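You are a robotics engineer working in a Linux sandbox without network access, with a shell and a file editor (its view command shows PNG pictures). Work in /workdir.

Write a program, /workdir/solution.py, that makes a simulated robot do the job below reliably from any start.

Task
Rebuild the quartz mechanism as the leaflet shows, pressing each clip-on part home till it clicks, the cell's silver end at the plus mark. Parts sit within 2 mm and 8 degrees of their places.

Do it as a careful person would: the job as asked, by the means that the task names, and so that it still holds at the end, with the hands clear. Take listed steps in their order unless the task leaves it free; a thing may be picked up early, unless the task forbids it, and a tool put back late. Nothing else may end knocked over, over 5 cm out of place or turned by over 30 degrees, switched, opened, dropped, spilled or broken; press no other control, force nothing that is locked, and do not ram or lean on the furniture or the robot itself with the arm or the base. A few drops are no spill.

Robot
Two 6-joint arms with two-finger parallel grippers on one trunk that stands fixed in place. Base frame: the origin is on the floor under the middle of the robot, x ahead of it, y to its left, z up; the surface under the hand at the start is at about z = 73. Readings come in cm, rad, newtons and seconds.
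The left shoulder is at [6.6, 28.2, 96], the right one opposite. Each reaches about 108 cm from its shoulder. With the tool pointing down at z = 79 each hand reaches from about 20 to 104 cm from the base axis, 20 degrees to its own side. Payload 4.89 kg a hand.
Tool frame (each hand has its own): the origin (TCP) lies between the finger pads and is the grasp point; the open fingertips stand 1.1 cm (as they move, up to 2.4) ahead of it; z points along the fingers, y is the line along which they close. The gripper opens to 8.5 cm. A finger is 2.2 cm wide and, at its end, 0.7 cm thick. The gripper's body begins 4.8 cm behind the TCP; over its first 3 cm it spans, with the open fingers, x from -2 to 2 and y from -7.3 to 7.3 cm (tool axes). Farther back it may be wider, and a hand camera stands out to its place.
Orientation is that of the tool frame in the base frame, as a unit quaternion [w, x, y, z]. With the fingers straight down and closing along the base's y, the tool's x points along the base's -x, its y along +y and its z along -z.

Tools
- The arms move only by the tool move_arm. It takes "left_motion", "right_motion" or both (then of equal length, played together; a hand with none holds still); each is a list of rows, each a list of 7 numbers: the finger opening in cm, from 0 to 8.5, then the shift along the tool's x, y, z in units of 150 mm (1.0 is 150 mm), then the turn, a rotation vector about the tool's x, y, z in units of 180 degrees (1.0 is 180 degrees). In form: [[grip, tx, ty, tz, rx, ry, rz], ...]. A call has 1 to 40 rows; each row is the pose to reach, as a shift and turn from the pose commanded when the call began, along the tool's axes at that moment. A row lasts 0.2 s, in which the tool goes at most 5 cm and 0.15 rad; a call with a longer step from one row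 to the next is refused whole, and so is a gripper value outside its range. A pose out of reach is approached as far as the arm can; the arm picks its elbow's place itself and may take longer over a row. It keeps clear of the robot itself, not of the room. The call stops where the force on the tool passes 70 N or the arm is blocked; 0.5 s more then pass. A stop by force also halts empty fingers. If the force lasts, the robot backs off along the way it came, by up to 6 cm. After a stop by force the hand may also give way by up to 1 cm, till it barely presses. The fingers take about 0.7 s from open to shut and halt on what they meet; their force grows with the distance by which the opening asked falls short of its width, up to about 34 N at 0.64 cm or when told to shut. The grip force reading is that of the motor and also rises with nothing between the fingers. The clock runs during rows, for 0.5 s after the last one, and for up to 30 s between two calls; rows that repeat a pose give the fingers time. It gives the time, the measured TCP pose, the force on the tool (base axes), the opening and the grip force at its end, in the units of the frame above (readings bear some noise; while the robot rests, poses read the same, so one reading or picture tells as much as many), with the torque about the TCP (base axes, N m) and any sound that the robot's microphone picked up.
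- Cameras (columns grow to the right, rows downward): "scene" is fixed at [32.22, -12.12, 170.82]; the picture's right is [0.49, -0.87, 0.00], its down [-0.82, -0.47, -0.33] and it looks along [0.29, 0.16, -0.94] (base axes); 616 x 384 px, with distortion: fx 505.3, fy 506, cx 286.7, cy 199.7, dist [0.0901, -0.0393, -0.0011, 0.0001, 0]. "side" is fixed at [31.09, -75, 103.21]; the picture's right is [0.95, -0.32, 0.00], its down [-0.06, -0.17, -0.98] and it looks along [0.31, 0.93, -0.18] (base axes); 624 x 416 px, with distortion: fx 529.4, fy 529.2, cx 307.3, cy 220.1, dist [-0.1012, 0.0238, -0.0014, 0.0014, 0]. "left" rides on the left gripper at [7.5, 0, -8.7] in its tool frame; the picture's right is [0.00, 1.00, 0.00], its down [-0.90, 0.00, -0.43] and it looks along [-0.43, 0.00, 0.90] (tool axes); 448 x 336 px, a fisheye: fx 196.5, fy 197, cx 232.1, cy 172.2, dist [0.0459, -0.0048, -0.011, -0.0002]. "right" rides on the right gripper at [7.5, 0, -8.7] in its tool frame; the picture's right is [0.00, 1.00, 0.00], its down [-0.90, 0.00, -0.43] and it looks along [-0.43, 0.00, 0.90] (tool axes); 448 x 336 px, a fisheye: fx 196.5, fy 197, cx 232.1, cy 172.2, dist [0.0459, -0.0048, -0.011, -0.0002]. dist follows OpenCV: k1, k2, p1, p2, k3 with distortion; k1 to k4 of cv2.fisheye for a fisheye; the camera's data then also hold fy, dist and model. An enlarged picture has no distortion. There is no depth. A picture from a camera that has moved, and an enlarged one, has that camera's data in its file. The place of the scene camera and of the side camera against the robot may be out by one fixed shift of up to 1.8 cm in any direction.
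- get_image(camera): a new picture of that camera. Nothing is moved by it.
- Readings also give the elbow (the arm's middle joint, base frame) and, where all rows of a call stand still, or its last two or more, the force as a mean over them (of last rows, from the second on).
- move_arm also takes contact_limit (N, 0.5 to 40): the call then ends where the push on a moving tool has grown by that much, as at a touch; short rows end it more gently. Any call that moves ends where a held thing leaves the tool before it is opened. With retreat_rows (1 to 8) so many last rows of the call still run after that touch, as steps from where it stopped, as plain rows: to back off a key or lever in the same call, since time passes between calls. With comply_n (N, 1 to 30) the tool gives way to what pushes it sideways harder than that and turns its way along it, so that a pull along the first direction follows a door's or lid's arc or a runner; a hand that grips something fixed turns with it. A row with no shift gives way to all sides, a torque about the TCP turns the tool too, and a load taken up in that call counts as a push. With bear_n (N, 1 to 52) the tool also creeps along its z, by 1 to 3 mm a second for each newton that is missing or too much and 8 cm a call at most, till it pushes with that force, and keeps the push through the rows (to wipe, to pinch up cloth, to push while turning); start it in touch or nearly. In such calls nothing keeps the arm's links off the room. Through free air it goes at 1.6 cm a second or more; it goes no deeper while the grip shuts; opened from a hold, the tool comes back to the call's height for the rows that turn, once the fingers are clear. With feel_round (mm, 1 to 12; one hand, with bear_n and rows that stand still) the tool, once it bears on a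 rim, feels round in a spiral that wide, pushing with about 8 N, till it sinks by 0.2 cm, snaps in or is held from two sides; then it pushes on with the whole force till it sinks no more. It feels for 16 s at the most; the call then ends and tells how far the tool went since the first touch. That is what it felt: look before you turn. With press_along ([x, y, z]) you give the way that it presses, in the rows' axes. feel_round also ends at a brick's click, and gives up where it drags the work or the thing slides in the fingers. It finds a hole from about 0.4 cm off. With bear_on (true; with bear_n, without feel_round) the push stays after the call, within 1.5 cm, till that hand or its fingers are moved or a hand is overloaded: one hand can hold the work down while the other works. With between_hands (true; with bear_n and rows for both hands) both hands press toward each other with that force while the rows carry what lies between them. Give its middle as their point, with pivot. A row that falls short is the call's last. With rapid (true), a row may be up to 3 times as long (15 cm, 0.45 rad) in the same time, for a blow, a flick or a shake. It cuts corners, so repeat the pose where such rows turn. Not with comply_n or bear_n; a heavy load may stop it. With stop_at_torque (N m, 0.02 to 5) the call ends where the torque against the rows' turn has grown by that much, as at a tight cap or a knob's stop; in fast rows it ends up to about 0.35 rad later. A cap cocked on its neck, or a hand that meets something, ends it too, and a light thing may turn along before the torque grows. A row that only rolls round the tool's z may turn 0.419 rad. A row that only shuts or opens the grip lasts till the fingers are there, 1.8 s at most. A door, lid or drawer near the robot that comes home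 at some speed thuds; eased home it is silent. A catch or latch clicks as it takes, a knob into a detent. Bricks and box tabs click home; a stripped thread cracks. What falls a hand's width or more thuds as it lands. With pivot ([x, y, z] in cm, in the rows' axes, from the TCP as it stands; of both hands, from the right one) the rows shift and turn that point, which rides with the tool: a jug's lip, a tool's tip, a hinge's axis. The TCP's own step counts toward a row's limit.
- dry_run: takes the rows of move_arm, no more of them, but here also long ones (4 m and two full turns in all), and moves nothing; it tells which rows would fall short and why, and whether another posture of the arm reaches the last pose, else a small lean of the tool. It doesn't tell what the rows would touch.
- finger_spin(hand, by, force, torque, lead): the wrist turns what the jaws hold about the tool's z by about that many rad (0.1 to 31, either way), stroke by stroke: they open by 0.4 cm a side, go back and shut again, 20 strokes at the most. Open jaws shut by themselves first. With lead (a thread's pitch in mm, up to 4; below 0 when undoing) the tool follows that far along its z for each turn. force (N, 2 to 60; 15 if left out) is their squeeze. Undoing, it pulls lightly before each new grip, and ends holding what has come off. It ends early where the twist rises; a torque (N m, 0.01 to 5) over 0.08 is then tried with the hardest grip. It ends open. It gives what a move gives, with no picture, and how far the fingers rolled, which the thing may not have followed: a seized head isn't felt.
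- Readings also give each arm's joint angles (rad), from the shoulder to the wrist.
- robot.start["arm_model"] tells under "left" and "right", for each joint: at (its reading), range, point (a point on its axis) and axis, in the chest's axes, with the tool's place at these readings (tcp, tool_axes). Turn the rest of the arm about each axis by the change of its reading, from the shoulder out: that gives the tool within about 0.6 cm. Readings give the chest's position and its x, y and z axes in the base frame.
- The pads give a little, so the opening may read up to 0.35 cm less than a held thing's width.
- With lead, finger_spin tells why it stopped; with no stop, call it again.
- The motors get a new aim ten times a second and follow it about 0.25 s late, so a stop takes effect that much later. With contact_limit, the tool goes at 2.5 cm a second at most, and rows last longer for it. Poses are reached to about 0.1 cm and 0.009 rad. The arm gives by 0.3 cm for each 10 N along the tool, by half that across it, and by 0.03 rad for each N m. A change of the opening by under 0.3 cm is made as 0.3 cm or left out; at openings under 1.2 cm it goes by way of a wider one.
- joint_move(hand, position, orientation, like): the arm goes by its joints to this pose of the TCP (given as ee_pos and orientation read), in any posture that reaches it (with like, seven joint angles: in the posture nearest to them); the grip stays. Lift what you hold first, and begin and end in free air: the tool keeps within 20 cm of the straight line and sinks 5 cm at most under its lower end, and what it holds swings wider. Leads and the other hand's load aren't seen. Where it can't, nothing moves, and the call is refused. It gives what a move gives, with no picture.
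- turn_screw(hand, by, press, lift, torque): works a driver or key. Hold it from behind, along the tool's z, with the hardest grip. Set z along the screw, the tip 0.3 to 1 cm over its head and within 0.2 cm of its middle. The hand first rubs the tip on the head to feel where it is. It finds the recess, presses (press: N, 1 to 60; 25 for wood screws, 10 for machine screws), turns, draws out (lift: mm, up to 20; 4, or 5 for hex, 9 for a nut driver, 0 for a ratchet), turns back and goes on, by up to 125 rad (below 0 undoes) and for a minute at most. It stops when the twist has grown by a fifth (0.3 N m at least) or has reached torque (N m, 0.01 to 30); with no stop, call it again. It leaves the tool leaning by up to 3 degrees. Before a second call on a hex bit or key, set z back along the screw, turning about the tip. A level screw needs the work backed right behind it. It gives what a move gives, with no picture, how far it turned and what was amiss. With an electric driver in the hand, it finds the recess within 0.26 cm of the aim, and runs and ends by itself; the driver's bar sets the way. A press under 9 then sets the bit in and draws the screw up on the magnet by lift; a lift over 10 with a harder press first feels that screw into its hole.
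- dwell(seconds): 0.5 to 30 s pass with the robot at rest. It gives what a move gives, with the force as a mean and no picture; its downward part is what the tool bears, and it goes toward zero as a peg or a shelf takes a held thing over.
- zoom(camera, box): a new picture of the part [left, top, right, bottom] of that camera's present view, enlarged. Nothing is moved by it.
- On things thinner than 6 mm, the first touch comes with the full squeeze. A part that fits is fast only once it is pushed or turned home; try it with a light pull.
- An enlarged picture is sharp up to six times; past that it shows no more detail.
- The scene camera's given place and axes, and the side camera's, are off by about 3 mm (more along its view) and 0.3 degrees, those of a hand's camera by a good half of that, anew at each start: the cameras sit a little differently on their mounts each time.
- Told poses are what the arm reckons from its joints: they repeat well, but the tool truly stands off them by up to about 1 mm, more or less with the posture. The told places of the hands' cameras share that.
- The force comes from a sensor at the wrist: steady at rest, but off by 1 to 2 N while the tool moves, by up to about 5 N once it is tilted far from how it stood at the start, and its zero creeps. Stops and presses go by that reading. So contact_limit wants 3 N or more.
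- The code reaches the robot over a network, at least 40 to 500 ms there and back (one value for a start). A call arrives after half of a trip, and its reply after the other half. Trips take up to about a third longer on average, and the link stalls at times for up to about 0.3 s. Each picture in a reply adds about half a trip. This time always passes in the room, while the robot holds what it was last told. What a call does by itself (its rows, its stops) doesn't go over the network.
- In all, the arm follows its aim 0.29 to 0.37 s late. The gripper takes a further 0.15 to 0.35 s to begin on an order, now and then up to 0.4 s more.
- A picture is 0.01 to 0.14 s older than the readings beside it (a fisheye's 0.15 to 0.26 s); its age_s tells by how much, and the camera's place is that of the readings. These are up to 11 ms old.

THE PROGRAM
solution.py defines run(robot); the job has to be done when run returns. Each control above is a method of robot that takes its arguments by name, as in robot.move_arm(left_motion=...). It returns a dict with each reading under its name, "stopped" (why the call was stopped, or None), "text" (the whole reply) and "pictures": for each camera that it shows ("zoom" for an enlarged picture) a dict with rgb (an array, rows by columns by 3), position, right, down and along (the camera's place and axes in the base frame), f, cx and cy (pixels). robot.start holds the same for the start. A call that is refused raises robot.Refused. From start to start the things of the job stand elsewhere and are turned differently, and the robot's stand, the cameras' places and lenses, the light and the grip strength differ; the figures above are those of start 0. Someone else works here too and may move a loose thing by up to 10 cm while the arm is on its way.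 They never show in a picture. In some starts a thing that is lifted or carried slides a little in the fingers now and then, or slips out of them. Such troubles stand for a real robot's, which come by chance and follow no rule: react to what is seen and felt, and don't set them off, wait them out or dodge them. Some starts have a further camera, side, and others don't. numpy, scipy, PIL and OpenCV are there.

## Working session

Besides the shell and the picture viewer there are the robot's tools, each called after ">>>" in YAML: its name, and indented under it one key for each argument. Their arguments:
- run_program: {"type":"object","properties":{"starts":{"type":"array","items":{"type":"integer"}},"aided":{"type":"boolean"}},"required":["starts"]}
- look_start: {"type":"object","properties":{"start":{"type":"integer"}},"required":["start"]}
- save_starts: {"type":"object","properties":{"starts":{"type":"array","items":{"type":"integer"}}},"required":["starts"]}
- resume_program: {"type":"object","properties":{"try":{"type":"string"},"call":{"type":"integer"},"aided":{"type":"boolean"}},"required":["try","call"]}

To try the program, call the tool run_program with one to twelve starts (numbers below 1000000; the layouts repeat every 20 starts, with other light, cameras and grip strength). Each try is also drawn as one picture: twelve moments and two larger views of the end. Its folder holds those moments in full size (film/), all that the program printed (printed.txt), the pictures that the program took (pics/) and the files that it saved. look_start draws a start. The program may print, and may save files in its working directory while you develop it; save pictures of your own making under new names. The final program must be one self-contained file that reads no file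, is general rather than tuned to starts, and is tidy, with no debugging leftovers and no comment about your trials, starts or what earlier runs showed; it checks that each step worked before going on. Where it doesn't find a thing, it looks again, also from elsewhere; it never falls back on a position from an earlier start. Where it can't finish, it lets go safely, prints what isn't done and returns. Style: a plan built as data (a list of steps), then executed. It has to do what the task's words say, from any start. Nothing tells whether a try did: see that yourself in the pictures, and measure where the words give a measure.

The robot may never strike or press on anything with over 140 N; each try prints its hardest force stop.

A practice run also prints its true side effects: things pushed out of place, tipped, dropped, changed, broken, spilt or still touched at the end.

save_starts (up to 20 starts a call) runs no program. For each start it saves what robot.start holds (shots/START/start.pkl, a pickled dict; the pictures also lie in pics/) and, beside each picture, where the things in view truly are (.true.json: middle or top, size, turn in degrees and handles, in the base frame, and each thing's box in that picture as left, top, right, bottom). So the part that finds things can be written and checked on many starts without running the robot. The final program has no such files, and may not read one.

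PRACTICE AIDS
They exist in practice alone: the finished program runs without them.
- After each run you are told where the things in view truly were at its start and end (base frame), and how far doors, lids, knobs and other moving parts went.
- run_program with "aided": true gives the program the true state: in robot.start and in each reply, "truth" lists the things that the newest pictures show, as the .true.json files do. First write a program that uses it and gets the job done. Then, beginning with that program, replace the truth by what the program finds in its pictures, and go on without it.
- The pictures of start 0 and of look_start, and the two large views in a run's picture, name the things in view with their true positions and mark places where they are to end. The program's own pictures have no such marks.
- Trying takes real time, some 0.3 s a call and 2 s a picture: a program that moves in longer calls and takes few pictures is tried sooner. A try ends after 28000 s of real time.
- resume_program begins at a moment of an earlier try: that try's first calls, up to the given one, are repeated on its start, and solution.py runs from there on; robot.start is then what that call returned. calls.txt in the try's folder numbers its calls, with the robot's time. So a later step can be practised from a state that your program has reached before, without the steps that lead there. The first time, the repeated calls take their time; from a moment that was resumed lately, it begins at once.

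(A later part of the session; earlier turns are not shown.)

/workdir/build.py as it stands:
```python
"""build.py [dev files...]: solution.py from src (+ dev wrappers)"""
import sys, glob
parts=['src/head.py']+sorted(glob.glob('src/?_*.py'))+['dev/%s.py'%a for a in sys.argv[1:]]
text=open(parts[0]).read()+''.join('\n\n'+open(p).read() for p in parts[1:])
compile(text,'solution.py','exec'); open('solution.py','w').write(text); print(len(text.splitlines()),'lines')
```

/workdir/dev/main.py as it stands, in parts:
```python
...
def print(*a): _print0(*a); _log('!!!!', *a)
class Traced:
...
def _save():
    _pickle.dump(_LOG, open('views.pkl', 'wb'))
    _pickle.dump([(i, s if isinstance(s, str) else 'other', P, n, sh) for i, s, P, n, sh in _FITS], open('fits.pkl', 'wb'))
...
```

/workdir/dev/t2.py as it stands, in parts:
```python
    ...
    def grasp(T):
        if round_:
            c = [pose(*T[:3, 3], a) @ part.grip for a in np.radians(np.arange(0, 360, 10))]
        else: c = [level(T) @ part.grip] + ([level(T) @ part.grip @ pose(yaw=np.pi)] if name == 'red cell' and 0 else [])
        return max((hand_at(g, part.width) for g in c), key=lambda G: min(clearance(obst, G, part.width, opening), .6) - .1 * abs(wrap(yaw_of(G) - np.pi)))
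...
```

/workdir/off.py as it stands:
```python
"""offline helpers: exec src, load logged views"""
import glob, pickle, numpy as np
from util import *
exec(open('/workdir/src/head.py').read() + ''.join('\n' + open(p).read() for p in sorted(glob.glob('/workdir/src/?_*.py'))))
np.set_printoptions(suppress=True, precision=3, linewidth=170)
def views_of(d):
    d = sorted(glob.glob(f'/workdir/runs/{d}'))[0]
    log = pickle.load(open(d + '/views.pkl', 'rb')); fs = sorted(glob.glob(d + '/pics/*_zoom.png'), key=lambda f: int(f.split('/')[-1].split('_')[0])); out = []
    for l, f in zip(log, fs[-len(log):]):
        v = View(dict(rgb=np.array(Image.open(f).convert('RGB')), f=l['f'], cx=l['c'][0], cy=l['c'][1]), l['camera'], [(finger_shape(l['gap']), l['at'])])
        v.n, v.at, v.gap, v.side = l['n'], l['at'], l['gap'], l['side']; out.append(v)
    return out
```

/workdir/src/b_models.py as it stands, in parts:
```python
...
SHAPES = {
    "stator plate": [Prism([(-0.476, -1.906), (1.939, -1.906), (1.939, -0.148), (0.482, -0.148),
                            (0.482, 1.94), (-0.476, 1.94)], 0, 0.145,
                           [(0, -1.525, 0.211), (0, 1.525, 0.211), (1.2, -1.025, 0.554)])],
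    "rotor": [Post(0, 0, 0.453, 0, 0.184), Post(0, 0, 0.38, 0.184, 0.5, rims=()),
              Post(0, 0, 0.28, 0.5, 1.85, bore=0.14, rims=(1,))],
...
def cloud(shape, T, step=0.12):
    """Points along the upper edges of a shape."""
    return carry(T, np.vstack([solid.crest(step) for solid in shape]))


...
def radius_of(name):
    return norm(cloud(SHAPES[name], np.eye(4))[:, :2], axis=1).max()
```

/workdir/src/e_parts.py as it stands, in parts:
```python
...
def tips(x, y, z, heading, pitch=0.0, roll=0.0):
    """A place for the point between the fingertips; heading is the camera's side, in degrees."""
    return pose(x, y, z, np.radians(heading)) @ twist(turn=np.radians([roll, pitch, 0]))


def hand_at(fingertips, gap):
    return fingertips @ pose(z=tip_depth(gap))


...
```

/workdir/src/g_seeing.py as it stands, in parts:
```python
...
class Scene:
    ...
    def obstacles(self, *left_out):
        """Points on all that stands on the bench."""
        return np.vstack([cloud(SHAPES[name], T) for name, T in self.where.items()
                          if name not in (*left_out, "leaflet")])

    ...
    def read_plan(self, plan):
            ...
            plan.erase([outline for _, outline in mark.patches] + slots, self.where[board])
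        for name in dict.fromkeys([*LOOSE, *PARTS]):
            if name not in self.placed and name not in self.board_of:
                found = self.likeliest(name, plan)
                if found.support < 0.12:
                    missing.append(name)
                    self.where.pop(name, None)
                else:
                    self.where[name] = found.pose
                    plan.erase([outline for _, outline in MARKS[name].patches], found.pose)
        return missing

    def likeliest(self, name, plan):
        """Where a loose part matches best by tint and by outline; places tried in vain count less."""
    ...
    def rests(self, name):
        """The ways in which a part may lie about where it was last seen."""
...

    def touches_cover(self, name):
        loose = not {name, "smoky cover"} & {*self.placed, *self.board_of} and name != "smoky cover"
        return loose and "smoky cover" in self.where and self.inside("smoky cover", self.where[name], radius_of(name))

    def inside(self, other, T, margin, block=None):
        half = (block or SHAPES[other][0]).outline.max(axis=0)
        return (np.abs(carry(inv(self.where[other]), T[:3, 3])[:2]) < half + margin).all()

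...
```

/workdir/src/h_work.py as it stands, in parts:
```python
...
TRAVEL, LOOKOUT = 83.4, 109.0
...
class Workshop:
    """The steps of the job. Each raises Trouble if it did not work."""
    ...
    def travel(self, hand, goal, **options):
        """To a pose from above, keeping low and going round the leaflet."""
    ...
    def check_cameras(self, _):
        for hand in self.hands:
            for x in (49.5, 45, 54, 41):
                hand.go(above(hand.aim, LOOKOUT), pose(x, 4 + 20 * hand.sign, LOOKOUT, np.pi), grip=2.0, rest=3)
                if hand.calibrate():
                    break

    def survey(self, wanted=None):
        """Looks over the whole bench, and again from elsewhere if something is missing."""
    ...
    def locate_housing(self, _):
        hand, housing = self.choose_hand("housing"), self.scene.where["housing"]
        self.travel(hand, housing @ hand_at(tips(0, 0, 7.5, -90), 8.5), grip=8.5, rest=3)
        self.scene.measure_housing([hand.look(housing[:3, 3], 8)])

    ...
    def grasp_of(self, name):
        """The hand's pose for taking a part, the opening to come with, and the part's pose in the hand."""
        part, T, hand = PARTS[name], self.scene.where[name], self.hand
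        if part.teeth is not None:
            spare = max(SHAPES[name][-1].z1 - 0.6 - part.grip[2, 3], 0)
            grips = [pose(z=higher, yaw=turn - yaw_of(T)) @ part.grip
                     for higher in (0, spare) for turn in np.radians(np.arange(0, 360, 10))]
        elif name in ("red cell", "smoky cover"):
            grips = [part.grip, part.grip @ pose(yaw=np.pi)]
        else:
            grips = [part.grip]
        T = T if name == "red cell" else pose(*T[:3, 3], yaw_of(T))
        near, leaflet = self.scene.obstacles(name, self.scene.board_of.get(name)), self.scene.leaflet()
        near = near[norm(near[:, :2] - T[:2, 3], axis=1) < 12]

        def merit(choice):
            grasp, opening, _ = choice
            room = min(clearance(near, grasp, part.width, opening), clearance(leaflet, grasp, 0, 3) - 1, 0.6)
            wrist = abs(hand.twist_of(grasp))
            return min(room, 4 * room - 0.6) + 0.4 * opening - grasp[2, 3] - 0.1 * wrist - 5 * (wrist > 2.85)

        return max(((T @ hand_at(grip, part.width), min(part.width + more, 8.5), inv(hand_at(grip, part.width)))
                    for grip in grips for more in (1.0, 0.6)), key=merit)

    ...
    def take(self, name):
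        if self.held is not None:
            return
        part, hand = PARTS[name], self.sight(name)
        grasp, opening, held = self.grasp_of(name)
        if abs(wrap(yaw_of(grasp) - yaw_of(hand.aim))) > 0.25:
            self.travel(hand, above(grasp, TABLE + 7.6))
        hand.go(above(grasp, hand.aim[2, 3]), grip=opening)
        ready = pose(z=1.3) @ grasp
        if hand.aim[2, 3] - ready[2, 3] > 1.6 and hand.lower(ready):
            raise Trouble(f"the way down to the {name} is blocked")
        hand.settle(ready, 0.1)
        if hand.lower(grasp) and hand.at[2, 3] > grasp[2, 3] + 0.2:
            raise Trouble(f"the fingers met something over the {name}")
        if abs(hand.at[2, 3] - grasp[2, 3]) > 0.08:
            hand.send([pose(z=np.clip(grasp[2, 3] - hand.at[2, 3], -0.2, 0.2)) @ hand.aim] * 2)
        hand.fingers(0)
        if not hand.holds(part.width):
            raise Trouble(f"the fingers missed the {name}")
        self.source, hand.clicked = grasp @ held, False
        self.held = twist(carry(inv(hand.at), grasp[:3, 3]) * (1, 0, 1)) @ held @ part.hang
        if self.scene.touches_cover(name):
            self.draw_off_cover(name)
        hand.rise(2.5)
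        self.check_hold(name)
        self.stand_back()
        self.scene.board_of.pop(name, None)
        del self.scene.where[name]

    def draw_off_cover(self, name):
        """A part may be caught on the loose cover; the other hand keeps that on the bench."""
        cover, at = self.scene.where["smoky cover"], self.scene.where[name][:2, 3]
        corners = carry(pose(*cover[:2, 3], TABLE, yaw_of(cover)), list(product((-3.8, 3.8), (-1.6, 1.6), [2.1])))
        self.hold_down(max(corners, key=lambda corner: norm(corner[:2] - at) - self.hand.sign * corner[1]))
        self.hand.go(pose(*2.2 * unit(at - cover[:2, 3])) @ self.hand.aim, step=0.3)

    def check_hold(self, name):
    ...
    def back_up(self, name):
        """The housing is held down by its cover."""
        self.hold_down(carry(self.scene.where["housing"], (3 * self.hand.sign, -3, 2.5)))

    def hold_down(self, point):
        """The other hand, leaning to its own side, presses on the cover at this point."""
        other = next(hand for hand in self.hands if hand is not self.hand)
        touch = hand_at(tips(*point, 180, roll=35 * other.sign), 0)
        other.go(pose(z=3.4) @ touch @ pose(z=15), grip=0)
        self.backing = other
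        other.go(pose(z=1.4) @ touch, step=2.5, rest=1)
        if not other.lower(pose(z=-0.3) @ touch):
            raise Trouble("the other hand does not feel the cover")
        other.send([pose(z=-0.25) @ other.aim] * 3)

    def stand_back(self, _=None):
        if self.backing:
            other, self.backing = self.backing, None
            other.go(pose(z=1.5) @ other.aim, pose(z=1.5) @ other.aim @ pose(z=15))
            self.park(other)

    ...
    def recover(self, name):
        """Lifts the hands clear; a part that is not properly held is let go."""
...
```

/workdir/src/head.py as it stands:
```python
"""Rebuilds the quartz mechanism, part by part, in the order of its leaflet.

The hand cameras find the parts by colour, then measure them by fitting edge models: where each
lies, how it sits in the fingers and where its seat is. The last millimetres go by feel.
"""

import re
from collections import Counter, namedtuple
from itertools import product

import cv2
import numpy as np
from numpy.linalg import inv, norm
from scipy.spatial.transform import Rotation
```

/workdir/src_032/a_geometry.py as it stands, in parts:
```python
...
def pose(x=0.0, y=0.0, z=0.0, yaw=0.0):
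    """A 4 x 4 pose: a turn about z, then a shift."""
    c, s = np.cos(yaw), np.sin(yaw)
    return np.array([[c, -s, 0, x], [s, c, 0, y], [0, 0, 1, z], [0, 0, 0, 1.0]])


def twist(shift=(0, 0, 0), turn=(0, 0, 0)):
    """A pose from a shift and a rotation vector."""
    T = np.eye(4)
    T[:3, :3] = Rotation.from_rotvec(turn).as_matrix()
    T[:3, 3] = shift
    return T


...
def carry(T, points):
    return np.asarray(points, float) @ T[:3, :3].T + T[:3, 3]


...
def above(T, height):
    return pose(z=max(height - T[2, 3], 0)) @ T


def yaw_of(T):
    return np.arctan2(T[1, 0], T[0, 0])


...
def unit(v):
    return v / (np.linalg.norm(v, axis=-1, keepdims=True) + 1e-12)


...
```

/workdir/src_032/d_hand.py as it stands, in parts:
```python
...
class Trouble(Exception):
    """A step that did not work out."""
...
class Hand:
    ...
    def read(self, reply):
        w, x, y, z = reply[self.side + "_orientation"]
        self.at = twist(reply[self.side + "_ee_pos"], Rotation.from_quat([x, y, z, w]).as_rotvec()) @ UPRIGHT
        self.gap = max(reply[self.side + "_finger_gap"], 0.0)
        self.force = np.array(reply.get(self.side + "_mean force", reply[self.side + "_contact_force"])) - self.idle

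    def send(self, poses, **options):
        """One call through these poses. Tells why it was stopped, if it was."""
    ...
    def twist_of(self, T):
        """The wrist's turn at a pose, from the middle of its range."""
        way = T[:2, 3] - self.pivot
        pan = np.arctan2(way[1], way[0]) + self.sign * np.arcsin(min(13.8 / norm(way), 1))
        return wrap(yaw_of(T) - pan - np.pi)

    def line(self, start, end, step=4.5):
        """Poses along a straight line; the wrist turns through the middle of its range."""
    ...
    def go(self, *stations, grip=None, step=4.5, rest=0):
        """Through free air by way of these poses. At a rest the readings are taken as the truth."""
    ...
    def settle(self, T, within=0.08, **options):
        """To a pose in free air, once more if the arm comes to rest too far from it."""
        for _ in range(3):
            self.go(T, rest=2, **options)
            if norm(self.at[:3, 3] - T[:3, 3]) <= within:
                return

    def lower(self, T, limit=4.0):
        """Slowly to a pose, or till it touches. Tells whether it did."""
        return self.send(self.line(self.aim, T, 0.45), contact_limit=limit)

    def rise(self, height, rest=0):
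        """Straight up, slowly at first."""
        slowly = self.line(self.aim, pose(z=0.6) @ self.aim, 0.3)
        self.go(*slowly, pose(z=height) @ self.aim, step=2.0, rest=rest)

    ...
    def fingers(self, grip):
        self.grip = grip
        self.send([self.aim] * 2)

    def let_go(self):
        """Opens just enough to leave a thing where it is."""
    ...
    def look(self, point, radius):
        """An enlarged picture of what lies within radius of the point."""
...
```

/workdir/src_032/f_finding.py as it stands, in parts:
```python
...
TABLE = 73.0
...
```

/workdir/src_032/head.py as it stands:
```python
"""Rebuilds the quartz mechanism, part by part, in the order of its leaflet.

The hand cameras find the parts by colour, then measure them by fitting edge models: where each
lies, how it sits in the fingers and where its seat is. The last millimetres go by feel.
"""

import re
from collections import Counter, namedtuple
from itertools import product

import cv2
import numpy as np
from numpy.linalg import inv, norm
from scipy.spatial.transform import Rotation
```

View /workdir/v/a.png

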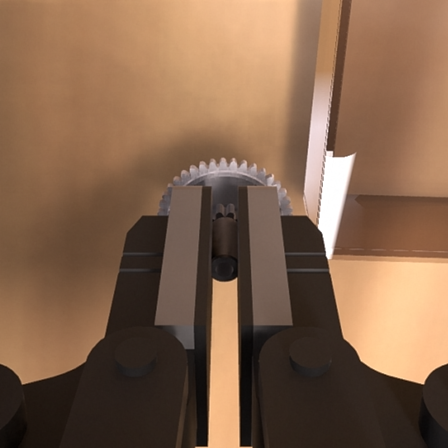

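```bash
cd /workdir
python3 - <<'E'
def sub(f,a,b):
    s=open('src/'+f).read(); assert s.count(a)==1,(f,a,s.count(a)); open('src/'+f,'w').write(s.replace(a,b))
sub('g_seeing.py','''    def touches_cover(self, name):
        loose = not {name, "smoky cover"} & {*self.placed, *self.board_of} and name != "smoky cover"
        return loose and "smoky cover" in self.where and self.inside("smoky cover", self.where[name], radius_of(name))
''','''    def way_off_cover(self, name):
        """The way that leads a loose part off the loose cover; zero if the two are apart."""
        cover, T = "smoky cover", self.where[name]
        loose = set(self.where) - {*self.placed, *self.board_of}
        if name != cover and {name, cover} <= loose and self.inside(cover, T, radius_of(name)):
            return unit((T - self.where[cover])[:3, 3] * (1, 1, 0))
        return np.zeros(3)
''')
sub('h_work.py','''        near = near[norm(near[:, :2] - T[:2, 3], axis=1) < 12]
''','''        near, pull = near[norm(near[:, :2] - T[:2, 3], axis=1) < 12], self.scene.way_off_cover(name)
''')
sub('h_work.py','''            return min(room, 4 * room - 0.6) + 0.4 * opening - grasp[2, 3] - 0.1 * wrist - 5 * (wrist > 2.85)
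''','''            firmness = 2 * abs(grasp[:3, 1] @ pull) - grasp[2, 3]
            return min(room, 4 * room - 0.6) + 0.4 * opening + firmness - 0.1 * wrist - 5 * (wrist > 2.85)
''')
sub('h_work.py','''        self.source, hand.clicked = grasp @ held, False
        self.held = twist(carry(inv(hand.at), grasp[:3, 3]) * (1, 0, 1)) @ held @ part.hang
        if self.scene.touches_cover(name):
            self.draw_off_cover(name)
''','''        missed_by = carry(inv(hand.at), grasp[:3, 3]) * (1, 0, 1)
        self.draw_off_cover(name)
        self.source, self.held, hand.clicked = grasp @ held, twist(missed_by) @ held @ part.hang, False
''')
sub('h_work.py','''        cover, at = self.scene.where["smoky cover"], self.scene.where[name][:2, 3]
        corners = carry(pose(*cover[:2, 3], TABLE, yaw_of(cover)), list(product((-3.8, 3.8), (-1.6, 1.6), [2.1])))
        self.hold_down(max(corners, key=lambda corner: norm(corner[:2] - at) - self.hand.sign * corner[1]))
        self.hand.go(pose(*2.2 * unit(at - cover[:2, 3])) @ self.hand.aim, step=0.3)
''','''        hand, way = self.hand, self.scene.way_off_cover(name)
        if way.any():
            corners = carry(self.scene.where["smoky cover"], list(product((-3.8, 3.8), (-1.6, 1.6), [2.1])))
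            self.hold_down(min(corners, key=lambda corner: corner @ way + hand.sign * corner[1]), 1.1)
            hand.go(twist(2.6 * way) @ hand.aim, step=0.2)
            if norm(hand.force[:2]) > 4:
                raise Trouble(f"the {name} is caught on the cover")
''')
sub('h_work.py','''(3 * self.hand.sign, -3, 2.5)))

    def hold_down(self, point):''','''(3 * self.hand.sign, -3, 2.5)), 0.25)

    def hold_down(self, point, depth):''')
sub('h_work.py','''        other.send([pose(z=-0.25) @ other.aim] * 3)
''','''        pressing = other.line(other.aim, pose(z=-depth) @ other.aim, 0.25)
        other.send(pressing + pressing[-1:] * 2)
''')
sub('h_work.py','''            other.go(pose(z=1.5) @ other.aim, pose(z=1.5) @ other.aim @ pose(z=15))
''','''            lifted = pose(z=other.at[2, 3] - other.aim[2, 3] + 1.3) @ other.aim
            other.go(lifted, lifted @ pose(z=15))
''')
sub('g_seeing.py','''                else:
                    self.where[name] = found.pose
''','''                else:
                    self.where[name] = found.pose
                    if name == "smoky cover":
                        self.where[name] = min(self.rests(name), key=lambda T: T[2, 3])
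''')
E
cat > dev/e2.py <<'E'
# drop thin parts on bare wood and try to pinch them (aided)
def truth_of(hand,name,p):
    hand.look(p,6)
    return next((t for t in hand.robot.truth if t['name']==name),None)
def run(robot):
    robot=Traced(robot); shop=Workshop(robot); shop.check_cameras(None); shop.survey(); shop.locate_housing(None)
    sc=shop.scene
    for name,(gx,gy,head,width) in {'stator plate':(0,1.0,90,.96),'hanger plate':(0,0.5,90,3.0),'bridge plate':(0.6,-1.2,90,7.6),'circuit card':(0,0,0,1.85),'gold contact':(0,0,0,1.2)}.items():
        try:
            shop.held=None; shop.take(name); h=shop.hand
            obs=sc.obstacles(name)
            spot=max(product(range(42,56),range(-28,10)),key=lambda p:min(norm(obs[:,:2]-p,axis=1).min(),8)-0.01*norm(np.array(p)-h.at[:2,3]))
            T=pose(*spot,TRAVEL)@pose(*-h.aim[:3,3])@h.aim
            shop.travel(h,T); h.fingers(min(h.gap+1.0,8.5)); shop.held=None
            h.go(pose(*spot,TABLE+8,np.pi),grip=8.5,rest=4)
            t=truth_of(h,name,(*spot,TABLE)); print('DROPPED',name,spot,t)
            c=np.array(t['centre']); yaw=np.radians(t['yaw'])
            P=pose(c[0],c[1],TABLE,yaw)
            if name in ('stator plate','hanger plate','bridge plate'):
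                pts=cloud(SHAPES[name],np.eye(4)); mid=(pts.min(0)+pts.max(0))/2; P=P@pose(-mid[0],-mid[1])
            sc.where[name]=P
            for pitch,push in ((0,1.0),(0,4),(25,2),(-20,2)):
                G=min((P@hand_at(tips(gx,gy,0,head+k,pitch),width+.6) for k in (0,180)),key=lambda G:abs(h.twist_of(G)))
                h.go(above(G,TABLE+8),grip=min(width+.7,8.5)); h.settle(pose(z=1.2)@G)
                h.lower(pose(z=-0.6)@G,3.0); z0=h.at[2,3]-G[2,3]
                h.send([pose(z=-push/25)@h.aim]*3); F=h.force[2]
                h.fingers(0); g1=h.gap; F1=h.force[2]
                h.rise(2.5); t=truth_of(h,name,c)
                print('  PINCH',pitch,push,'touch at',round(z0,2),'F',round(F,1),round(F1,1),'gap',g1,h.gap,t and (t['centre'],t['yaw'],t['tilt']))
                if t['centre'][2]>TABLE+1.5:
                    h.lower(pose(z=-2.45)@h.aim); h.let_go()
                else: h.fingers(1)
                h.rise(3); h.go(h.aim,grip=8.5,rest=3); t=truth_of(h,name,c)
                c2=np.array(t['centre']); P=pose(c2[0],c2[1],0,np.radians(t['yaw'])-yaw)@pose(-c[0],-c[1])@P; c,yaw=c2,np.radians(t['yaw'])
        except Exception as e: print('ERR',name,repr(e)); shop.recover(name)
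    _save()
E
python3 build.py main e2
```

```text
1630 lines
```

>>> run_program:
  starts: [1,4]
  aided: true

```text
start 1: the program ran to its end; ended at 372 s after 230 calls; force stops 1, the hardest at 80 N; side effects: none; picture: runs/035_start1/film.png
truly, at the start (base frame, cm): stator plate middle [59.0, -20.3, 75.0], turned -83.0 degrees; copper coil middle [51.4, -11.0, 75.5], turned -83.0 degrees; rotor middle [34.6, -2.2, 73.9], turned 129.0 degrees; white gear middle [38.4, 17.0, 73.8], turned 54.0 degrees; yellow gear middle [58.3, 18.9, 73.7], turned 177.0 degrees; blue gear middle [52.4, 28.8, 75.5], turned -90.0 degrees; red gear middle [52.4, 17.8, 75.4], turned -90.0 degrees; green gear middle [46.8, 23.3, 75.4], turned -90.0 degrees; circuit card middle [51.8, -16.2, 74.9], turned -83.0 degrees; bridge plate middle [57.6, -12.7, 75.0], turned -83.0 degrees; gold contact middle [52.7, -21.8, 74.9], turned -83.0 degrees; silver contact middle [53.2, -26.0, 74.9], turned -83.0 degrees; smoky cover middle [42.3, 37.5, 74.1], turned 173.0 degrees; setting wheel middle [36.7, -26.9, 73.6], turned -72.0 degrees; hanger plate middle [59.3, -25.4, 75.0], turned -83.0 degrees; red cell middle [35.7, -10.0, 73.7], turned -31.0 degrees
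truly, at the end (base frame, cm): stator plate middle [42.3, -3.5, 73.1], turned -91.0 degrees; copper coil middle [51.4, -11.0, 75.5], turned -83.0 degrees; rotor middle [34.6, -2.2, 73.9], turned 129.0 degrees; white gear middle [38.4, 17.0, 73.8], turned 54.0 degrees; yellow gear middle [58.3, 18.9, 73.7], turned 177.0 degrees; blue gear middle [52.4, 28.8, 75.5], turned -90.0 degrees; red gear middle [52.4, 17.8, 75.4], turned -90.0 degrees; green gear middle [46.8, 23.3, 75.4], turned -90.0 degrees; circuit card middle [41.1, -28.7, 73.1], turned -73.0 degrees; bridge plate middle [35.2, -32.8, 73.1], turned -113.0 degrees; gold contact middle [44.9, 0.4, 73.6], turned 11.0 degrees; silver contact middle [53.2, -26.0, 74.9], turned -83.0 degrees; smoky cover middle [42.3, 37.5, 74.1], turned 173.0 degrees; setting wheel middle [39.5, -26.3, 73.6], turned -78.0 degrees; hanger plate middle [41.7, 5.3, 73.1], turned -83.0 degrees; red cell middle [35.7, -10.0, 73.7], turned -31.0 degrees
DROPPED stator plate (42, -3) {'name': 'stator plate', 'centre': [42.3, -3.5, 73.1], 'size': [2.4, 3.8, 0.2], 'yaw': -91.0, 'tilt': 0, 'foot_top_z': [73.0, 73.2]}
ERR stator plate Trouble('stopped in row 3 (right hand): the held thing left the tool; the commanded pose is now the measured one')
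DROPPED hanger plate (42, 5) {'name': 'hanger plate', 'centre': [41.7, 5.3, 73.1], 'size': [3.0, 3.0, 0.2], 'yaw': -83.0, 'tilt': 0, 'foot_top_z': [73.0, 73.2]}
ERR hanger plate Trouble('stopped in row 3 (right hand): the held thing left the tool; the commanded pose is now the measured one')
DROPPED bridge plate (42, -28) {'name': 'bridge plate', 'centre': [34.4, -28.0, 73.6], 'size': [7.6, 4.7, 0.3], 'yaw': -111.0, 'tilt': 160, 'foot_top_z': [72.0, 75.3]}
  PINCH 0 1.0 touch at -0.0 F 6.4 27.4 gap 0.0 0.0 ([35.1, -32.8, 73.1], -111.0, 0)
  PINCH 0 4 touch at -0.17 F 4.4 14.7 gap 7.56 7.56 ([35.1, -32.8, 75.2], -113.0, 1)
ERR bridge plate Trouble('the right arm fell short')
DROPPED circuit card (42, -28) {'name': 'circuit card', 'centre': [41.6, -28.6, 73.1], 'size': [3.8, 0.5, 1.9], 'yaw': -75.0, 'tilt': 76, 'foot_top_z': [72.7, 73.6]}
  PINCH 0 1.0 touch at -0.04 F 0.8 14.6 gap 0.63 0.15 ([41.5, -28.6, 74.9], -75.0, 5)
  PINCH 0 4 touch at -0.02 F 5.6 15.1 gap 0.81 0.21 ([41.2, -28.8, 74.8], -81.0, 10)
  PINCH 25 2 touch at 0.44 F 2.3 15.6 gap 0.69 0.15 ([40.9, -28.8, 74.8], -83.0, 4)
  PINCH -20 2 touch at 0.35 F 2.7 6.6 gap 0.0 0.0 ([41.1, -28.7, 73.1], -73.0, 76)
DROPPED gold contact (45, 1) {'name': 'gold contact', 'centre': [44.8, 0.4, 73.1], 'size': [0.2, 1.2, 1.8], 'yaw': -79.0, 'tilt': 85, 'foot_top_z': [72.9, 73.2]}
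  PINCH 0 1.0 touch at -0.02 F 0.8 12.7 gap 0.24 0.12 ([44.8, 0.4, 75.2], 11.0, 91)
  PINCH 0 4 touch at -0.02 F 4.6 5.4 gap 1.8 1.8 ([44.8, 0.4, 75.9], 11.0, 90)
  PINCH 25 2 touch at 0.44 F 2.5 3.0 gap 1.8 1.8 ([44.9, 0.3, 76.0], 11.0, 90)
  PINCH -20 2 touch at 0.34 F 3.0 3.5 gap 1.8 1.8 ([44.9, 0.4, 76.0], 11.0, 90)

start 4: the program crashed; ended at 146 s after 84 calls; force stops 0; side effects: none; picture: runs/035_start4/film.png
truly, at the start (base frame, cm): stator plate middle [57.1, -16.6, 75.0], turned -83.0 degrees; copper coil middle [49.5, -7.3, 75.5], turned -83.0 degrees; rotor middle [61.9, 9.6, 73.9], turned 100.0 degrees; white gear middle [64.4, 20.3, 73.8], turned 177.0 degrees; yellow gear middle [31.7, 10.0, 73.7], turned -169.0 degrees; blue gear middle [55.8, 39.4, 75.5], turned -81.0 degrees; red gear middle [57.6, 28.5, 75.4], turned -81.0 degrees; green gear middle [51.2, 33.1, 75.4], turned -81.0 degrees; circuit card middle [49.9, -12.5, 74.9], turned -83.0 degrees; bridge plate middle [55.7, -8.9, 75.0], turned -83.0 degrees; gold contact middle [50.8, -18.1, 74.9], turned -83.0 degrees; silver contact middle [51.3, -22.3, 74.9], turned -83.0 degrees; smoky cover middle [39.2, 20.9, 74.1], turned -54.0 degrees; setting wheel middle [38.9, -0.4, 73.6], turned 146.0 degrees; hanger plate middle [57.4, -21.6, 75.0], turned -83.0 degrees; red cell middle [34.7, -16.6, 73.7], turned 45.0 degrees
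truly, at the end (base frame, cm): stator plate middle [41.9, 6.8, 73.1], turned -77.0 degrees; copper coil middle [49.5, -7.3, 75.5], turned -83.0 degrees; rotor middle [61.9, 9.6, 73.9], turned 100.0 degrees; white gear middle [64.4, 20.3, 73.8], turned 177.0 degrees; yellow gear middle [31.7, 10.0, 73.7], turned -169.0 degrees; blue gear middle [55.8, 39.4, 75.5], turned -81.0 degrees; red gear middle [57.6, 28.5, 75.4], turned -81.0 degrees; green gear middle [51.2, 33.1, 75.4], turned -81.0 degrees; circuit card middle [49.9, -12.5, 74.9], turned -83.0 degrees; bridge plate middle [49.9, -28.5, 73.5], turned -51.0 degrees; gold contact middle [50.8, -18.1, 74.9], turned -83.0 degrees; silver contact middle [51.3, -22.3, 74.9], turned -83.0 degrees; smoky cover middle [39.2, 20.9, 74.1], turned -54.0 degrees; setting wheel middle [38.9, -0.4, 73.6], turned 146.0 degrees; hanger plate middle [44.2, 1.0, 73.1], turned -83.0 degrees; red cell middle [34.7, -16.6, 73.7], turned 45.0 degrees
DROPPED stator plate (42, 7) {'name': 'stator plate', 'centre': [41.9, 6.8, 73.1], 'size': [2.4, 3.8, 0.2], 'yaw': -77.0, 'tilt': 0, 'foot_top_z': [73.0, 73.2]}
ERR stator plate Trouble('stopped in row 3 (right hand): the held thing left the tool; the commanded pose is now the measured one')
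DROPPED hanger plate (44, 1) {'name': 'hanger plate', 'centre': [44.2, 1.0, 73.1], 'size': [3.0, 3.0, 0.2], 'yaw': -83.0, 'tilt': 0, 'foot_top_z': [73.0, 73.2]}
ERR hanger plate Trouble('stopped in row 3 (right hand): the held thing left the tool; the commanded pose is now the measured one')
DROPPED bridge plate (55, -28) {'name': 'bridge plate', 'centre': [49.9, -28.5, 73.5], 'size': [7.6, 4.7, 0.3], 'yaw': -51.0, 'tilt': 166, 'foot_top_z': [72.3, 74.7]}
ERR bridge plate Trouble('the right arm fell short')
Traceback (most recent call last):
  File "solution.py", line 1618, in run
    h.go(above(G,TABLE+8),grip=min(width+.7,8.5)); h.settle(pose(z=1.2)@G)
                                                   ~~~~~~~~^^^^^^^^^^^^^^^
  File "solution.py", line 607, in settle
    self.go(T, rest=2, **options)
    ~~~~~~~^^^^^^^^^^^^^^^^^^^^^^
  File "solution.py", line 597, in go
    raise Trouble(stopped or f"the {self.side} arm fell short")
<run_path>.Trouble: the right arm fell short

During handling of the above exception, another exception occurred:

Traceback (most recent call last):
  File "solution.py", line 1629, in run
    except Exception as e: print('ERR',name,repr(e)); shop.recover(name)
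                                                      ~~~~~~~~~~~~^^^^^^
  File "solution.py", line 1573, in g
    return f(self, subject)
  File "solution.py", line 1435, in recover
    hand.rise(max(TRAVEL - hand.aim[2, 3], 1.0), rest=1)
    ~~~~~~~~~^^^^^^^^^^^^^^^^^^^^^^^^^^^^^^^^^^^^^^^^^^^
  File "solution.py", line 618, in rise
    self.go(*slowly, pose(z=height) @ self.aim, step=2.0, rest=rest)
    ~~~~~~~^^^^^^^^^^^^^^^^^^^^^^^^^^^^^^^^^^^^^^^^^^^^^^^^^^^^^^^^^
  File "solution.py", line 597, in go
    raise Trouble(stopped or f"the {self.side} arm fell short")
<run_path>.Trouble: the right arm fell short
```

```bash
cd /workdir && grep "^ c\|!!!!" runs/035_start1/log.txt | sed -n '18,34p;42,58p;66,112p' | cut -c1-175 | sed 's/the force on the tool changed by.*/touch/'; grep "^ c\|!!!!" runs/035_start4/log.txt | tail -8 | cut -c1-250
```

```text
 c38 t67 r n14 g0.00  -> [41.99, -3.01, 83.43] gap 0.99 F [0.2, 1.1, 0.8] 
 c39 t69 r n2 g1.99  -> [41.98, -3.01, 83.43] gap 2.01 F [0.22, 1.14, 0.86] 
 c40 t71 r n8 g8.50  -> [41.96, -2.98, 81.04] gap 8.52 F [-0.71, -0.1, -0.07] 
!!!! DROPPED stator plate (42, -3) {'name': 'stator plate', 'centre': [42.3, -3.5, 73.1], 'size': [2.4, 3.8, 0.2], 'yaw': -91.0, 'tilt': 0, 'foot_top_z': [73.0, 73.2]}
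 c42 t73 r n1 g1.66  -> [43.34, -2.79, 80.97] gap 1.65 F [-1.1, 0.3, 0.5] 
 c43 t74 r n3 g1.66  -> [43.32, -2.79, 76.68] gap 1.65 F [0.11, 0.52, -0.35] 
 c44 t76 r n5 g1.66 con3.0 -> [43.32, -2.79, 75.45] gap 1.65 F [-0.3, 0.7, 1.1] stopped in row 5 (right hand): touch
 c45 t78 r n3 g1.66  -> [43.32, -2.79, 75.45] gap 1.65 F [-0.58, 0.51, 0.43] 
 c46 t79 r n2 g0.00  -> [43.34, -2.79, 75.57] gap 0.0 F [-1.45, 0.04, 3.76] 
 c47 t80 r n3 g0.00  -> [43.29, -2.86, 77.75] gap 0.0 F [-0.1, 0.7, -0.4] stopped in row 3 (right hand): the held thing left the tool
!!!! ERR stator plate Trouble('stopped in row 3 (right hand): the held thing left the tool; the commanded pose is now the measured one')
 c48 t82 r n2 g0.65  -> [43.28, -2.85, 77.79] gap 0.6 F [-0.08, 0.68, -0.18] 
 c49 t84 r n6 g0.65  -> [43.26, -2.88, 83.44] gap 0.6 F [-0.3, 0.2, 0.0] 
 c50 t87 r n11 g8.50  -> [59.09, -25.35, 80.56] gap 8.49 F [-0.03, 0.25, 0.31] 
 c52 t89 r n1 g4.00  -> [59.06, -25.44, 80.57] gap 4.05 F [-0.5, 0.1, 1.3] 
 c53 t91 r n6 g4.00 con4.0 -> [59.06, -25.42, 78.02] gap 4.05 F [-0.2, 0.4, 0.2] 
 c54 t93 r n3 g4.00  -> [59.06, -25.42, 78.03] gap 4.05 F [-0.03, 0.34, 0.45] 
 c62 t107 r n1 g3.70  -> [41.17, 5.23, 81.03] gap 3.75 F [-0.2, 0.1, -0.3] 
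 c63 t109 r n3 g3.70  -> [41.18, 5.22, 76.62] gap 3.75 F [-0.31, 0.44, 0.06] 
 c64 t110 r n5 g3.70 con3.0 -> [41.19, 5.23, 75.31] gap 3.75 F [-0.4, -0.1, 1.4] stopped in row 5 (right hand): touch
 c65 t112 r n3 g3.70  -> [41.19, 5.24, 75.31] gap 3.75 F [-0.44, -0.28, 0.81] 
 c66 t114 r n2 g0.00  -> [41.18, 5.3, 75.54] gap 0.0 F [-1.53, -0.64, 7.33] 
 c67 t115 r n3 g0.00  -> [41.12, 5.27, 77.69] gap 0.0 F [-1.2, -0.1, 0.0] stopped in row 3 (right hand): the held thing left the tool
!!!! ERR hanger plate Trouble('stopped in row 3 (right hand): the held thing left the tool; the commanded pose is now the measured one')
 c68 t116 r n2 g0.65  -> [41.13, 5.27, 77.73] gap 0.6 F [-1.14, -0.22, -0.06] 
 c69 t118 r n6 g0.65  -> [41.13, 5.25, 83.42] gap 0.6 F [-0.5, 0.3, -0.2] 
 c70 t121 r n10 g8.50  -> [56.44, -12.93, 80.58] gap 8.49 F [-0.09, -0.03, 0.0] 
 c72 t123 r n1 g8.50  -> [56.41, -12.79, 80.58] gap 8.49 F [-0.2, -0.6, 0.5] 
 c73 t125 r n8 g8.50 con4.0 -> [56.42, -12.78, 77.27] gap 8.49 F [-0.4, -0.4, -0.3] 
 c74 t126 r n3 g8.50  -> [56.42, -12.78, 77.27] gap 8.49 F [-0.35, -0.47, -0.29] 
 c75 t128 r n3 g8.50 con4.0 -> [56.42, -12.82, 75.93] gap 8.49 F [-0.5, -0.6, -0.2] 
 c76 t130 r n2 g0.00  -> [56.43, -12.83, 75.93] gap 7.59 F [-0.56, -0.5, -0.01] 
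 c77 t132 r n3 g0.00  -> [56.38, -12.86, 78.4] gap 7.59 F [-0.4, 0.1, 0.3] 
 c78 t136 r n14 g0.00  -> [41.95, -27.96, 83.42] gap 7.59 F [-0.9, 0.7, -0.3] 
 c86 t148 r n2 g0.00  -> [33.14, -27.55, 75.78] gap 0.0 F [-3.66, -0.26, 27.52] stops so far: 1, the hardest at 80 N | stopped in row 1 (right hand): the force on the tool pas
 c87 t151 r n3 g0.00  -> [33.33, -27.53, 77.82] gap 0.0 F [-0.2, -0.4, 0.0] stops so far: 1, the hardest at 80 N
!!!!   PINCH 0 1.0 touch at -0.0 F 6.4 27.4 gap 0.0 0.0 ([35.1, -32.8, 73.1], -111.0, 0)
 c89 t152 r n2 g1.00  -> [33.33, -27.53, 77.83] gap 0.99 F [0.0, -0.29, -0.08] stops so far: 1, the hardest at 80 N
 c90 t154 r n4 g1.00  -> [33.27, -27.53, 80.81] gap 0.99 F [-0.2, -0.2, 0.5] stops so far: 1, the hardest at 80 N
 c91 t157 r n4 g8.50  -> [33.28, -27.53, 80.81] gap 8.52 F [-0.37, 0.08, 0.42] stops so far: 1, the hardest at 80 N
 c93 t158 r n2 g8.30  -> [34.0, -32.37, 81.0] gap 8.52 F [-0.8, 0.0, 0.0] stops so far: 1, the hardest at 80 N
 c94 t160 r n4 g8.30  -> [34.03, -32.4, 75.51] gap 8.52 F [0.2, -0.07, 0.09] stops so far: 1, the hardest at 80 N
 c95 t161 r n5 g8.30 con3.0 -> [34.0, -32.37, 74.09] gap 8.52 F [-0.8, -0.7, 1.6] stops so far: 1, the hardest at 80 N | stopped in row 5 (right hand): the force on the tool c
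 c96 t163 r n3 g8.30  -> [34.01, -32.33, 74.05] gap 8.55 F [-0.86, 0.12, 4.48] stops so far: 1, the hardest at 80 N
 c97 t165 r n2 g0.00  -> [33.94, -32.31, 74.43] gap 7.56 F [-4.04, -0.29, 14.83] stops so far: 1, the hardest at 80 N
 c98 t167 r n3 g0.00  -> [33.97, -32.34, 76.43] gap 7.56 F [-0.5, 0.5, -0.1] stops so far: 1, the hardest at 80 N
!!!!   PINCH 0 4 touch at -0.17 F 4.4 14.7 gap 7.56 7.56 ([35.1, -32.8, 75.2], -113.0, 1)
 c100 t169 r n6 g0.00 con4.0 -> [34.04, -32.35, 74.48] gap 7.56 F [-0.5, -0.6, 0.3] stops so far: 1, the hardest at 80 N | stopped in row 6 (right hand): the force on the tool
 c101 t170 r n2 g7.96  -> [34.01, -32.44, 74.48] gap 8.04 F [-0.63, -0.45, 0.18] stops so far: 1, the hardest at 80 N
 c102 t172 r n4 g7.96  -> [34.0, -32.36, 77.46] gap 8.04 F [-0.1, -0.1, -0.5] stops so far: 1, the hardest at 80 N
 c103 t174 r n4 g8.50  -> [34.01, -32.36, 77.46] gap 8.52 F [0.03, 0.01, -0.53] stops so far: 1, the hardest at 80 N
 c105 t175 r n4 g8.30  -> [33.87, -32.3, 78.57] gap 8.52 F [-0.4, 0.3, -0.3] stops so far: 1, the hardest at 80 N
!!!! ERR bridge plate Trouble('the right arm fell short')
 c106 t177 r n6 g8.30  -> [33.86, -32.32, 83.38] gap 8.52 F [-0.5, 0.1, 0.1] stops so far: 1, the hardest at 80 N
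 c107 t182 r n14 g3.00  -> [52.21, -18.21, 80.6] gap 2.97 F [0.42, -0.28, -0.17] stops so far: 1, the hardest at 80 N
 c109 t184 r n1 g1.17  -> [52.29, -18.28, 80.59] gap 1.17 F [-0.1, -0.8, 0.3] stops so far: 1, the hardest at 80 N
 c110 t186 r n5 g1.17 con4.0 -> [52.28, -18.26, 78.64] gap 1.17 F [0.1, 0.3, 0.7] stops so far: 1, the hardest at 80 N
 c111 t187 r n3 g1.17  -> [52.28, -18.26, 78.64] gap 1.17 F [-0.15, 0.23, 0.72] stops so far: 1, the hardest at 80 N
 c112 t188 r n3 g1.17 con4.0 -> [52.32, -18.26, 77.31] gap 1.17 F [0.0, 0.0, 0.4] stops so far: 1, the hardest at 80 N
 c113 t190 r n2 g0.00  -> [52.31, -18.27, 77.31] gap 0.15 F [0.17, -0.14, 0.08] stops so far: 1, the hardest at 80 N
 c114 t192 r n3 g0.00  -> [52.24, -18.29, 79.82] gap 0.15 F [-0.9, -0.1, -0.4] stops so far: 1, the hardest at 80 N
 c115 t194 r n10 g0.00  -> [42.03, -28.02, 83.39] gap 0.15 F [-0.2, -0.2, 0.3] stops so far: 1, the hardest at 80 N
 c116 t196 r n2 g1.15  -> [42.02, -28.01, 83.4] gap 1.2 F [-0.1, -0.1, 0.35] stops so far: 1, the hardest at 80 N
 c117 t200 r n15 g8.50  -> [42.02, -28.0, 81.0] gap 8.52 F [-0.71, -0.25, -0.11] stops so far: 1, the hardest at 80 N
!!!! DROPPED circuit card (42, -28) {'name': 'circuit card', 'centre': [41.6, -28.6, 73.1], 'size': [3.8, 0.5, 1.9], 'yaw': -75.0, 'tilt': 76, 'foot_top_z': [72.7, 73.6]}
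 c119 t203 r n10 g2.55  -> [41.59, -28.61, 81.0] gap 2.52 F [0.1, 0.6, 0.1] stops so far: 1, the hardest at 80 N
 c120 t204 r n3 g2.55  -> [41.61, -28.58, 76.61] gap 2.52 F [0.06, 0.25, -0.1] stops so far: 1, the hardest at 80 N
 c121 t206 r n4 g2.55 con3.0 -> [41.59, -28.58, 75.4] gap 2.49 F [-1.2, 0.4, 0.8] stops so far: 1, the hardest at 80 N | stopped in row 4 (right hand): the force on the tool c
 c122 t207 r n3 g2.55  -> [41.61, -28.58, 75.4] gap 2.52 F [-1.11, 0.61, 0.66] stops so far: 1, the hardest at 80 N
 c123 t209 r n2 g0.00  -> [41.57, -28.6, 76.0] gap 0.63 F [-4.78, -0.79, 14.49] stops so far: 1, the hardest at 80 N
 c124 t210 r n3 g0.00  -> [41.58, -28.63, 77.84] gap 0.15 F [-0.6, -0.8, 0.3] stops so far: 1, the hardest at 80 N
!!!!   PINCH 0 1.0 touch at -0.04 F 0.8 14.6 gap 0.63 0.15 ([41.5, -28.6, 74.9], -75.0, 5)
 c126 t212 r n6 g0.00 con4.0 -> [41.59, -28.59, 76.94] gap 0.15 F [-0.5, 0.1, 1.7] stops so far: 1, the hardest at 80 N | stopped in row 5 (right hand): the force on the tool 
 c127 t214 r n2 g0.65  -> [41.57, -28.59, 76.93] gap 0.6 F [-1.29, 0.18, 0.83] stops so far: 1, the hardest at 80 N
 c128 t216 r n4 g0.65  -> [41.57, -28.6, 79.9] gap 0.6 F [-1.2, -0.3, -1.2] stops so far: 1, the hardest at 80 N
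 c129 t218 r n4 g8.50  -> [41.58, -28.59, 79.9] gap 8.52 F [-1.11, -0.36, -1.3] stops so far: 1, the hardest at 80 N
 c131 t220 r n1 g2.55  -> [41.21, -28.79, 80.99] gap 2.52 F [-0.5, -0.8, 0.0] stops so far: 1, the hardest at 80 N
 c132 t222 r n3 g2.55  -> [41.21, -28.86, 76.62] gap 2.52 F [0.05, -0.4, 0.13] stops so far: 1, the hardest at 80 N
 c133 t223 r n4 g2.55 con3.0 -> [41.2, -28.79, 75.42] gap 2.52 F [-0.5, -0.7, 0.7] stops so far: 1, the hardest at 80 N | stopped in row 4 (right hand): the force on the tool 
 c134 t225 r n3 g2.55  -> [41.21, -28.79, 75.41] gap 2.55 F [-1.27, -0.62, 5.74] stops so far: 1, the hardest at 80 N
 c135 t227 r n2 g0.00  -> [41.15, -28.78, 75.94] gap 0.81 F [-4.73, -0.33, 15.2] stops so far: 1, the hardest at 80 N
 c78 t137 r n13 g0.00  -> [54.96, -28.04, 83.45] gap 7.62 F [0.1, -0.1, -0.1] 
 c79 t138 r n2 g8.50  -> [54.97, -28.03, 83.44] gap 8.53 F [0.14, 0.06, 0.04] 
 c80 t140 r n5 g8.50  -> [54.97, -28.03, 81.05] gap 8.53 F [0.51, 0.18, 0.3] 
!!!! DROPPED bridge plate (55, -28) {'name': 'bridge plate', 'centre': [49.9, -28.5, 73.5], 'size': [7.6, 4.7, 0.3], 'yaw': -51.0, 'tilt': 166, 'foot_top_z': [72.3, 74.7]}
 c82 t142 r n5 g8.30  -> [48.94, -29.25, 81.03] gap 8.53 F [0.6, 0.3, 0.0] 
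 c83 t144 r n4 g8.30  -> [49.35, -29.51, 76.77] gap 8.67 F [-0.46, -9.66, 32.49] 
!!!! ERR bridge plate Trouble('the right arm fell short')
 c84 t146 r n7 g8.30  -> [49.26, -29.41, 82.09] gap 8.53 F [0.1, 0.5, 0.0] 
```

```bash
cd /workdir
cat > dev/e3.py <<'E'
def truth_of(hand,name,p):
    hand.look(p,6)
    return next((t for t in hand.robot.truth if t['name']==name),None)
def run(robot):
    robot=Traced(robot); shop=Workshop(robot); shop.check_cameras(None); shop.survey(); shop.locate_housing(None)
    sc=shop.scene
    for name,(gx,gy,head,width) in {'stator plate':(0,1.0,90,.96),'hanger plate':(0,0.5,90,3.0)}.items():
        shop.held=None; shop.take(name); h=shop.hand
        obs=sc.obstacles(name)
        spot=max(product(range(42,56),range(-20,10)),key=lambda p:min(norm(obs[:,:2]-p,axis=1).min(),8)-0.01*norm(np.array(p)-h.at[:2,3]))
        T=pose(*spot,TABLE+4.3)@pose(*-h.aim[:3,3])@h.aim
        shop.travel(h,T); h.fingers(min(h.gap+.6,8.5)); shop.held=None
        h.go(pose(*spot,TABLE+8,np.pi),grip=8.5,rest=4)
        pts=cloud(SHAPES[name],np.eye(4)); mid=(pts.min(0)+pts.max(0))/2
        for pitch,push,shut in ((0,8,0),(0,18,0),(0,3,1),(0,10,1),(-25,4,0),(-25,12,0),(-45,4,0),(-45,12,0),(-45,4,1),(-60,4,0)):
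          try:
            t=truth_of(h,name,(*spot,TABLE)); c=np.array(t['centre']); spot=c[:2]
            P=pose(c[0],c[1],TABLE,np.radians(t['yaw']))@pose(-mid[0],-mid[1]); sc.where[name]=P
            hd=min((head,head+180),key=lambda k:abs(h.twist_of(P@tips(0,0,0,k))))
            p=np.radians(pitch)
            G=P@hand_at(tips(gx,gy,0,hd,pitch)@pose(1.1*(pitch<0)),width+.5)
            h.go(above(G,TABLE+8),grip=width+.6); h.settle(pose(z=1.0)@G)
            h.lower(pose(z=-0.6)@G,3.0); z0=h.at[2,3]-G[2,3]
            h.send([pose(z=-push/25)@h.aim]*3); F=h.force[2]
            h.fingers(0 if not shut else width-.12); g1=h.gap; F1=h.force[2]
            h.send([pose(z=k*.3)@h.aim for k in range(1,11)]); t=truth_of(h,name,c)
            print(name[:6],'pitch',pitch,'push',push,'partial',shut,'touch at',round(z0,2),'F',round(F,1),round(F1,1),'gap',g1,h.gap,t and (t['centre'],t['yaw'],t['tilt']))
            if t['centre'][2]>TABLE+1.0:
                h.lower(pose(z=-(t['centre'][2]-TABLE-.3))@h.aim); h.let_go()
            h.go(pose(z=3)@h.aim,grip=max(h.grip,1)); h.go(pose(*spot,TABLE+8,np.pi),grip=8.5,rest=3)
          except Trouble as e:
            print('ERR',name,repr(e)); h.send([pose(z=k)@h.aim for k in range(1,5)]); h.go(pose(*spot,TABLE+8,np.pi),grip=8.5,rest=3)
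    _save()
E
python3 - <<'E'
exec(open('/workdir/off.py').read())
for p in (-25,25): T=tips(0,0,0,0,p); print(p,carry(T,(1.1,0,0)),carry(T,(7.5,0,11)))
E
python3 build.py main e3
```

```text
-25 [0.997 0.    0.465] [ 2.149  0.    13.139]
25 [ 0.997  0.    -0.465] [11.446  0.     6.8  ]
1627 lines
```

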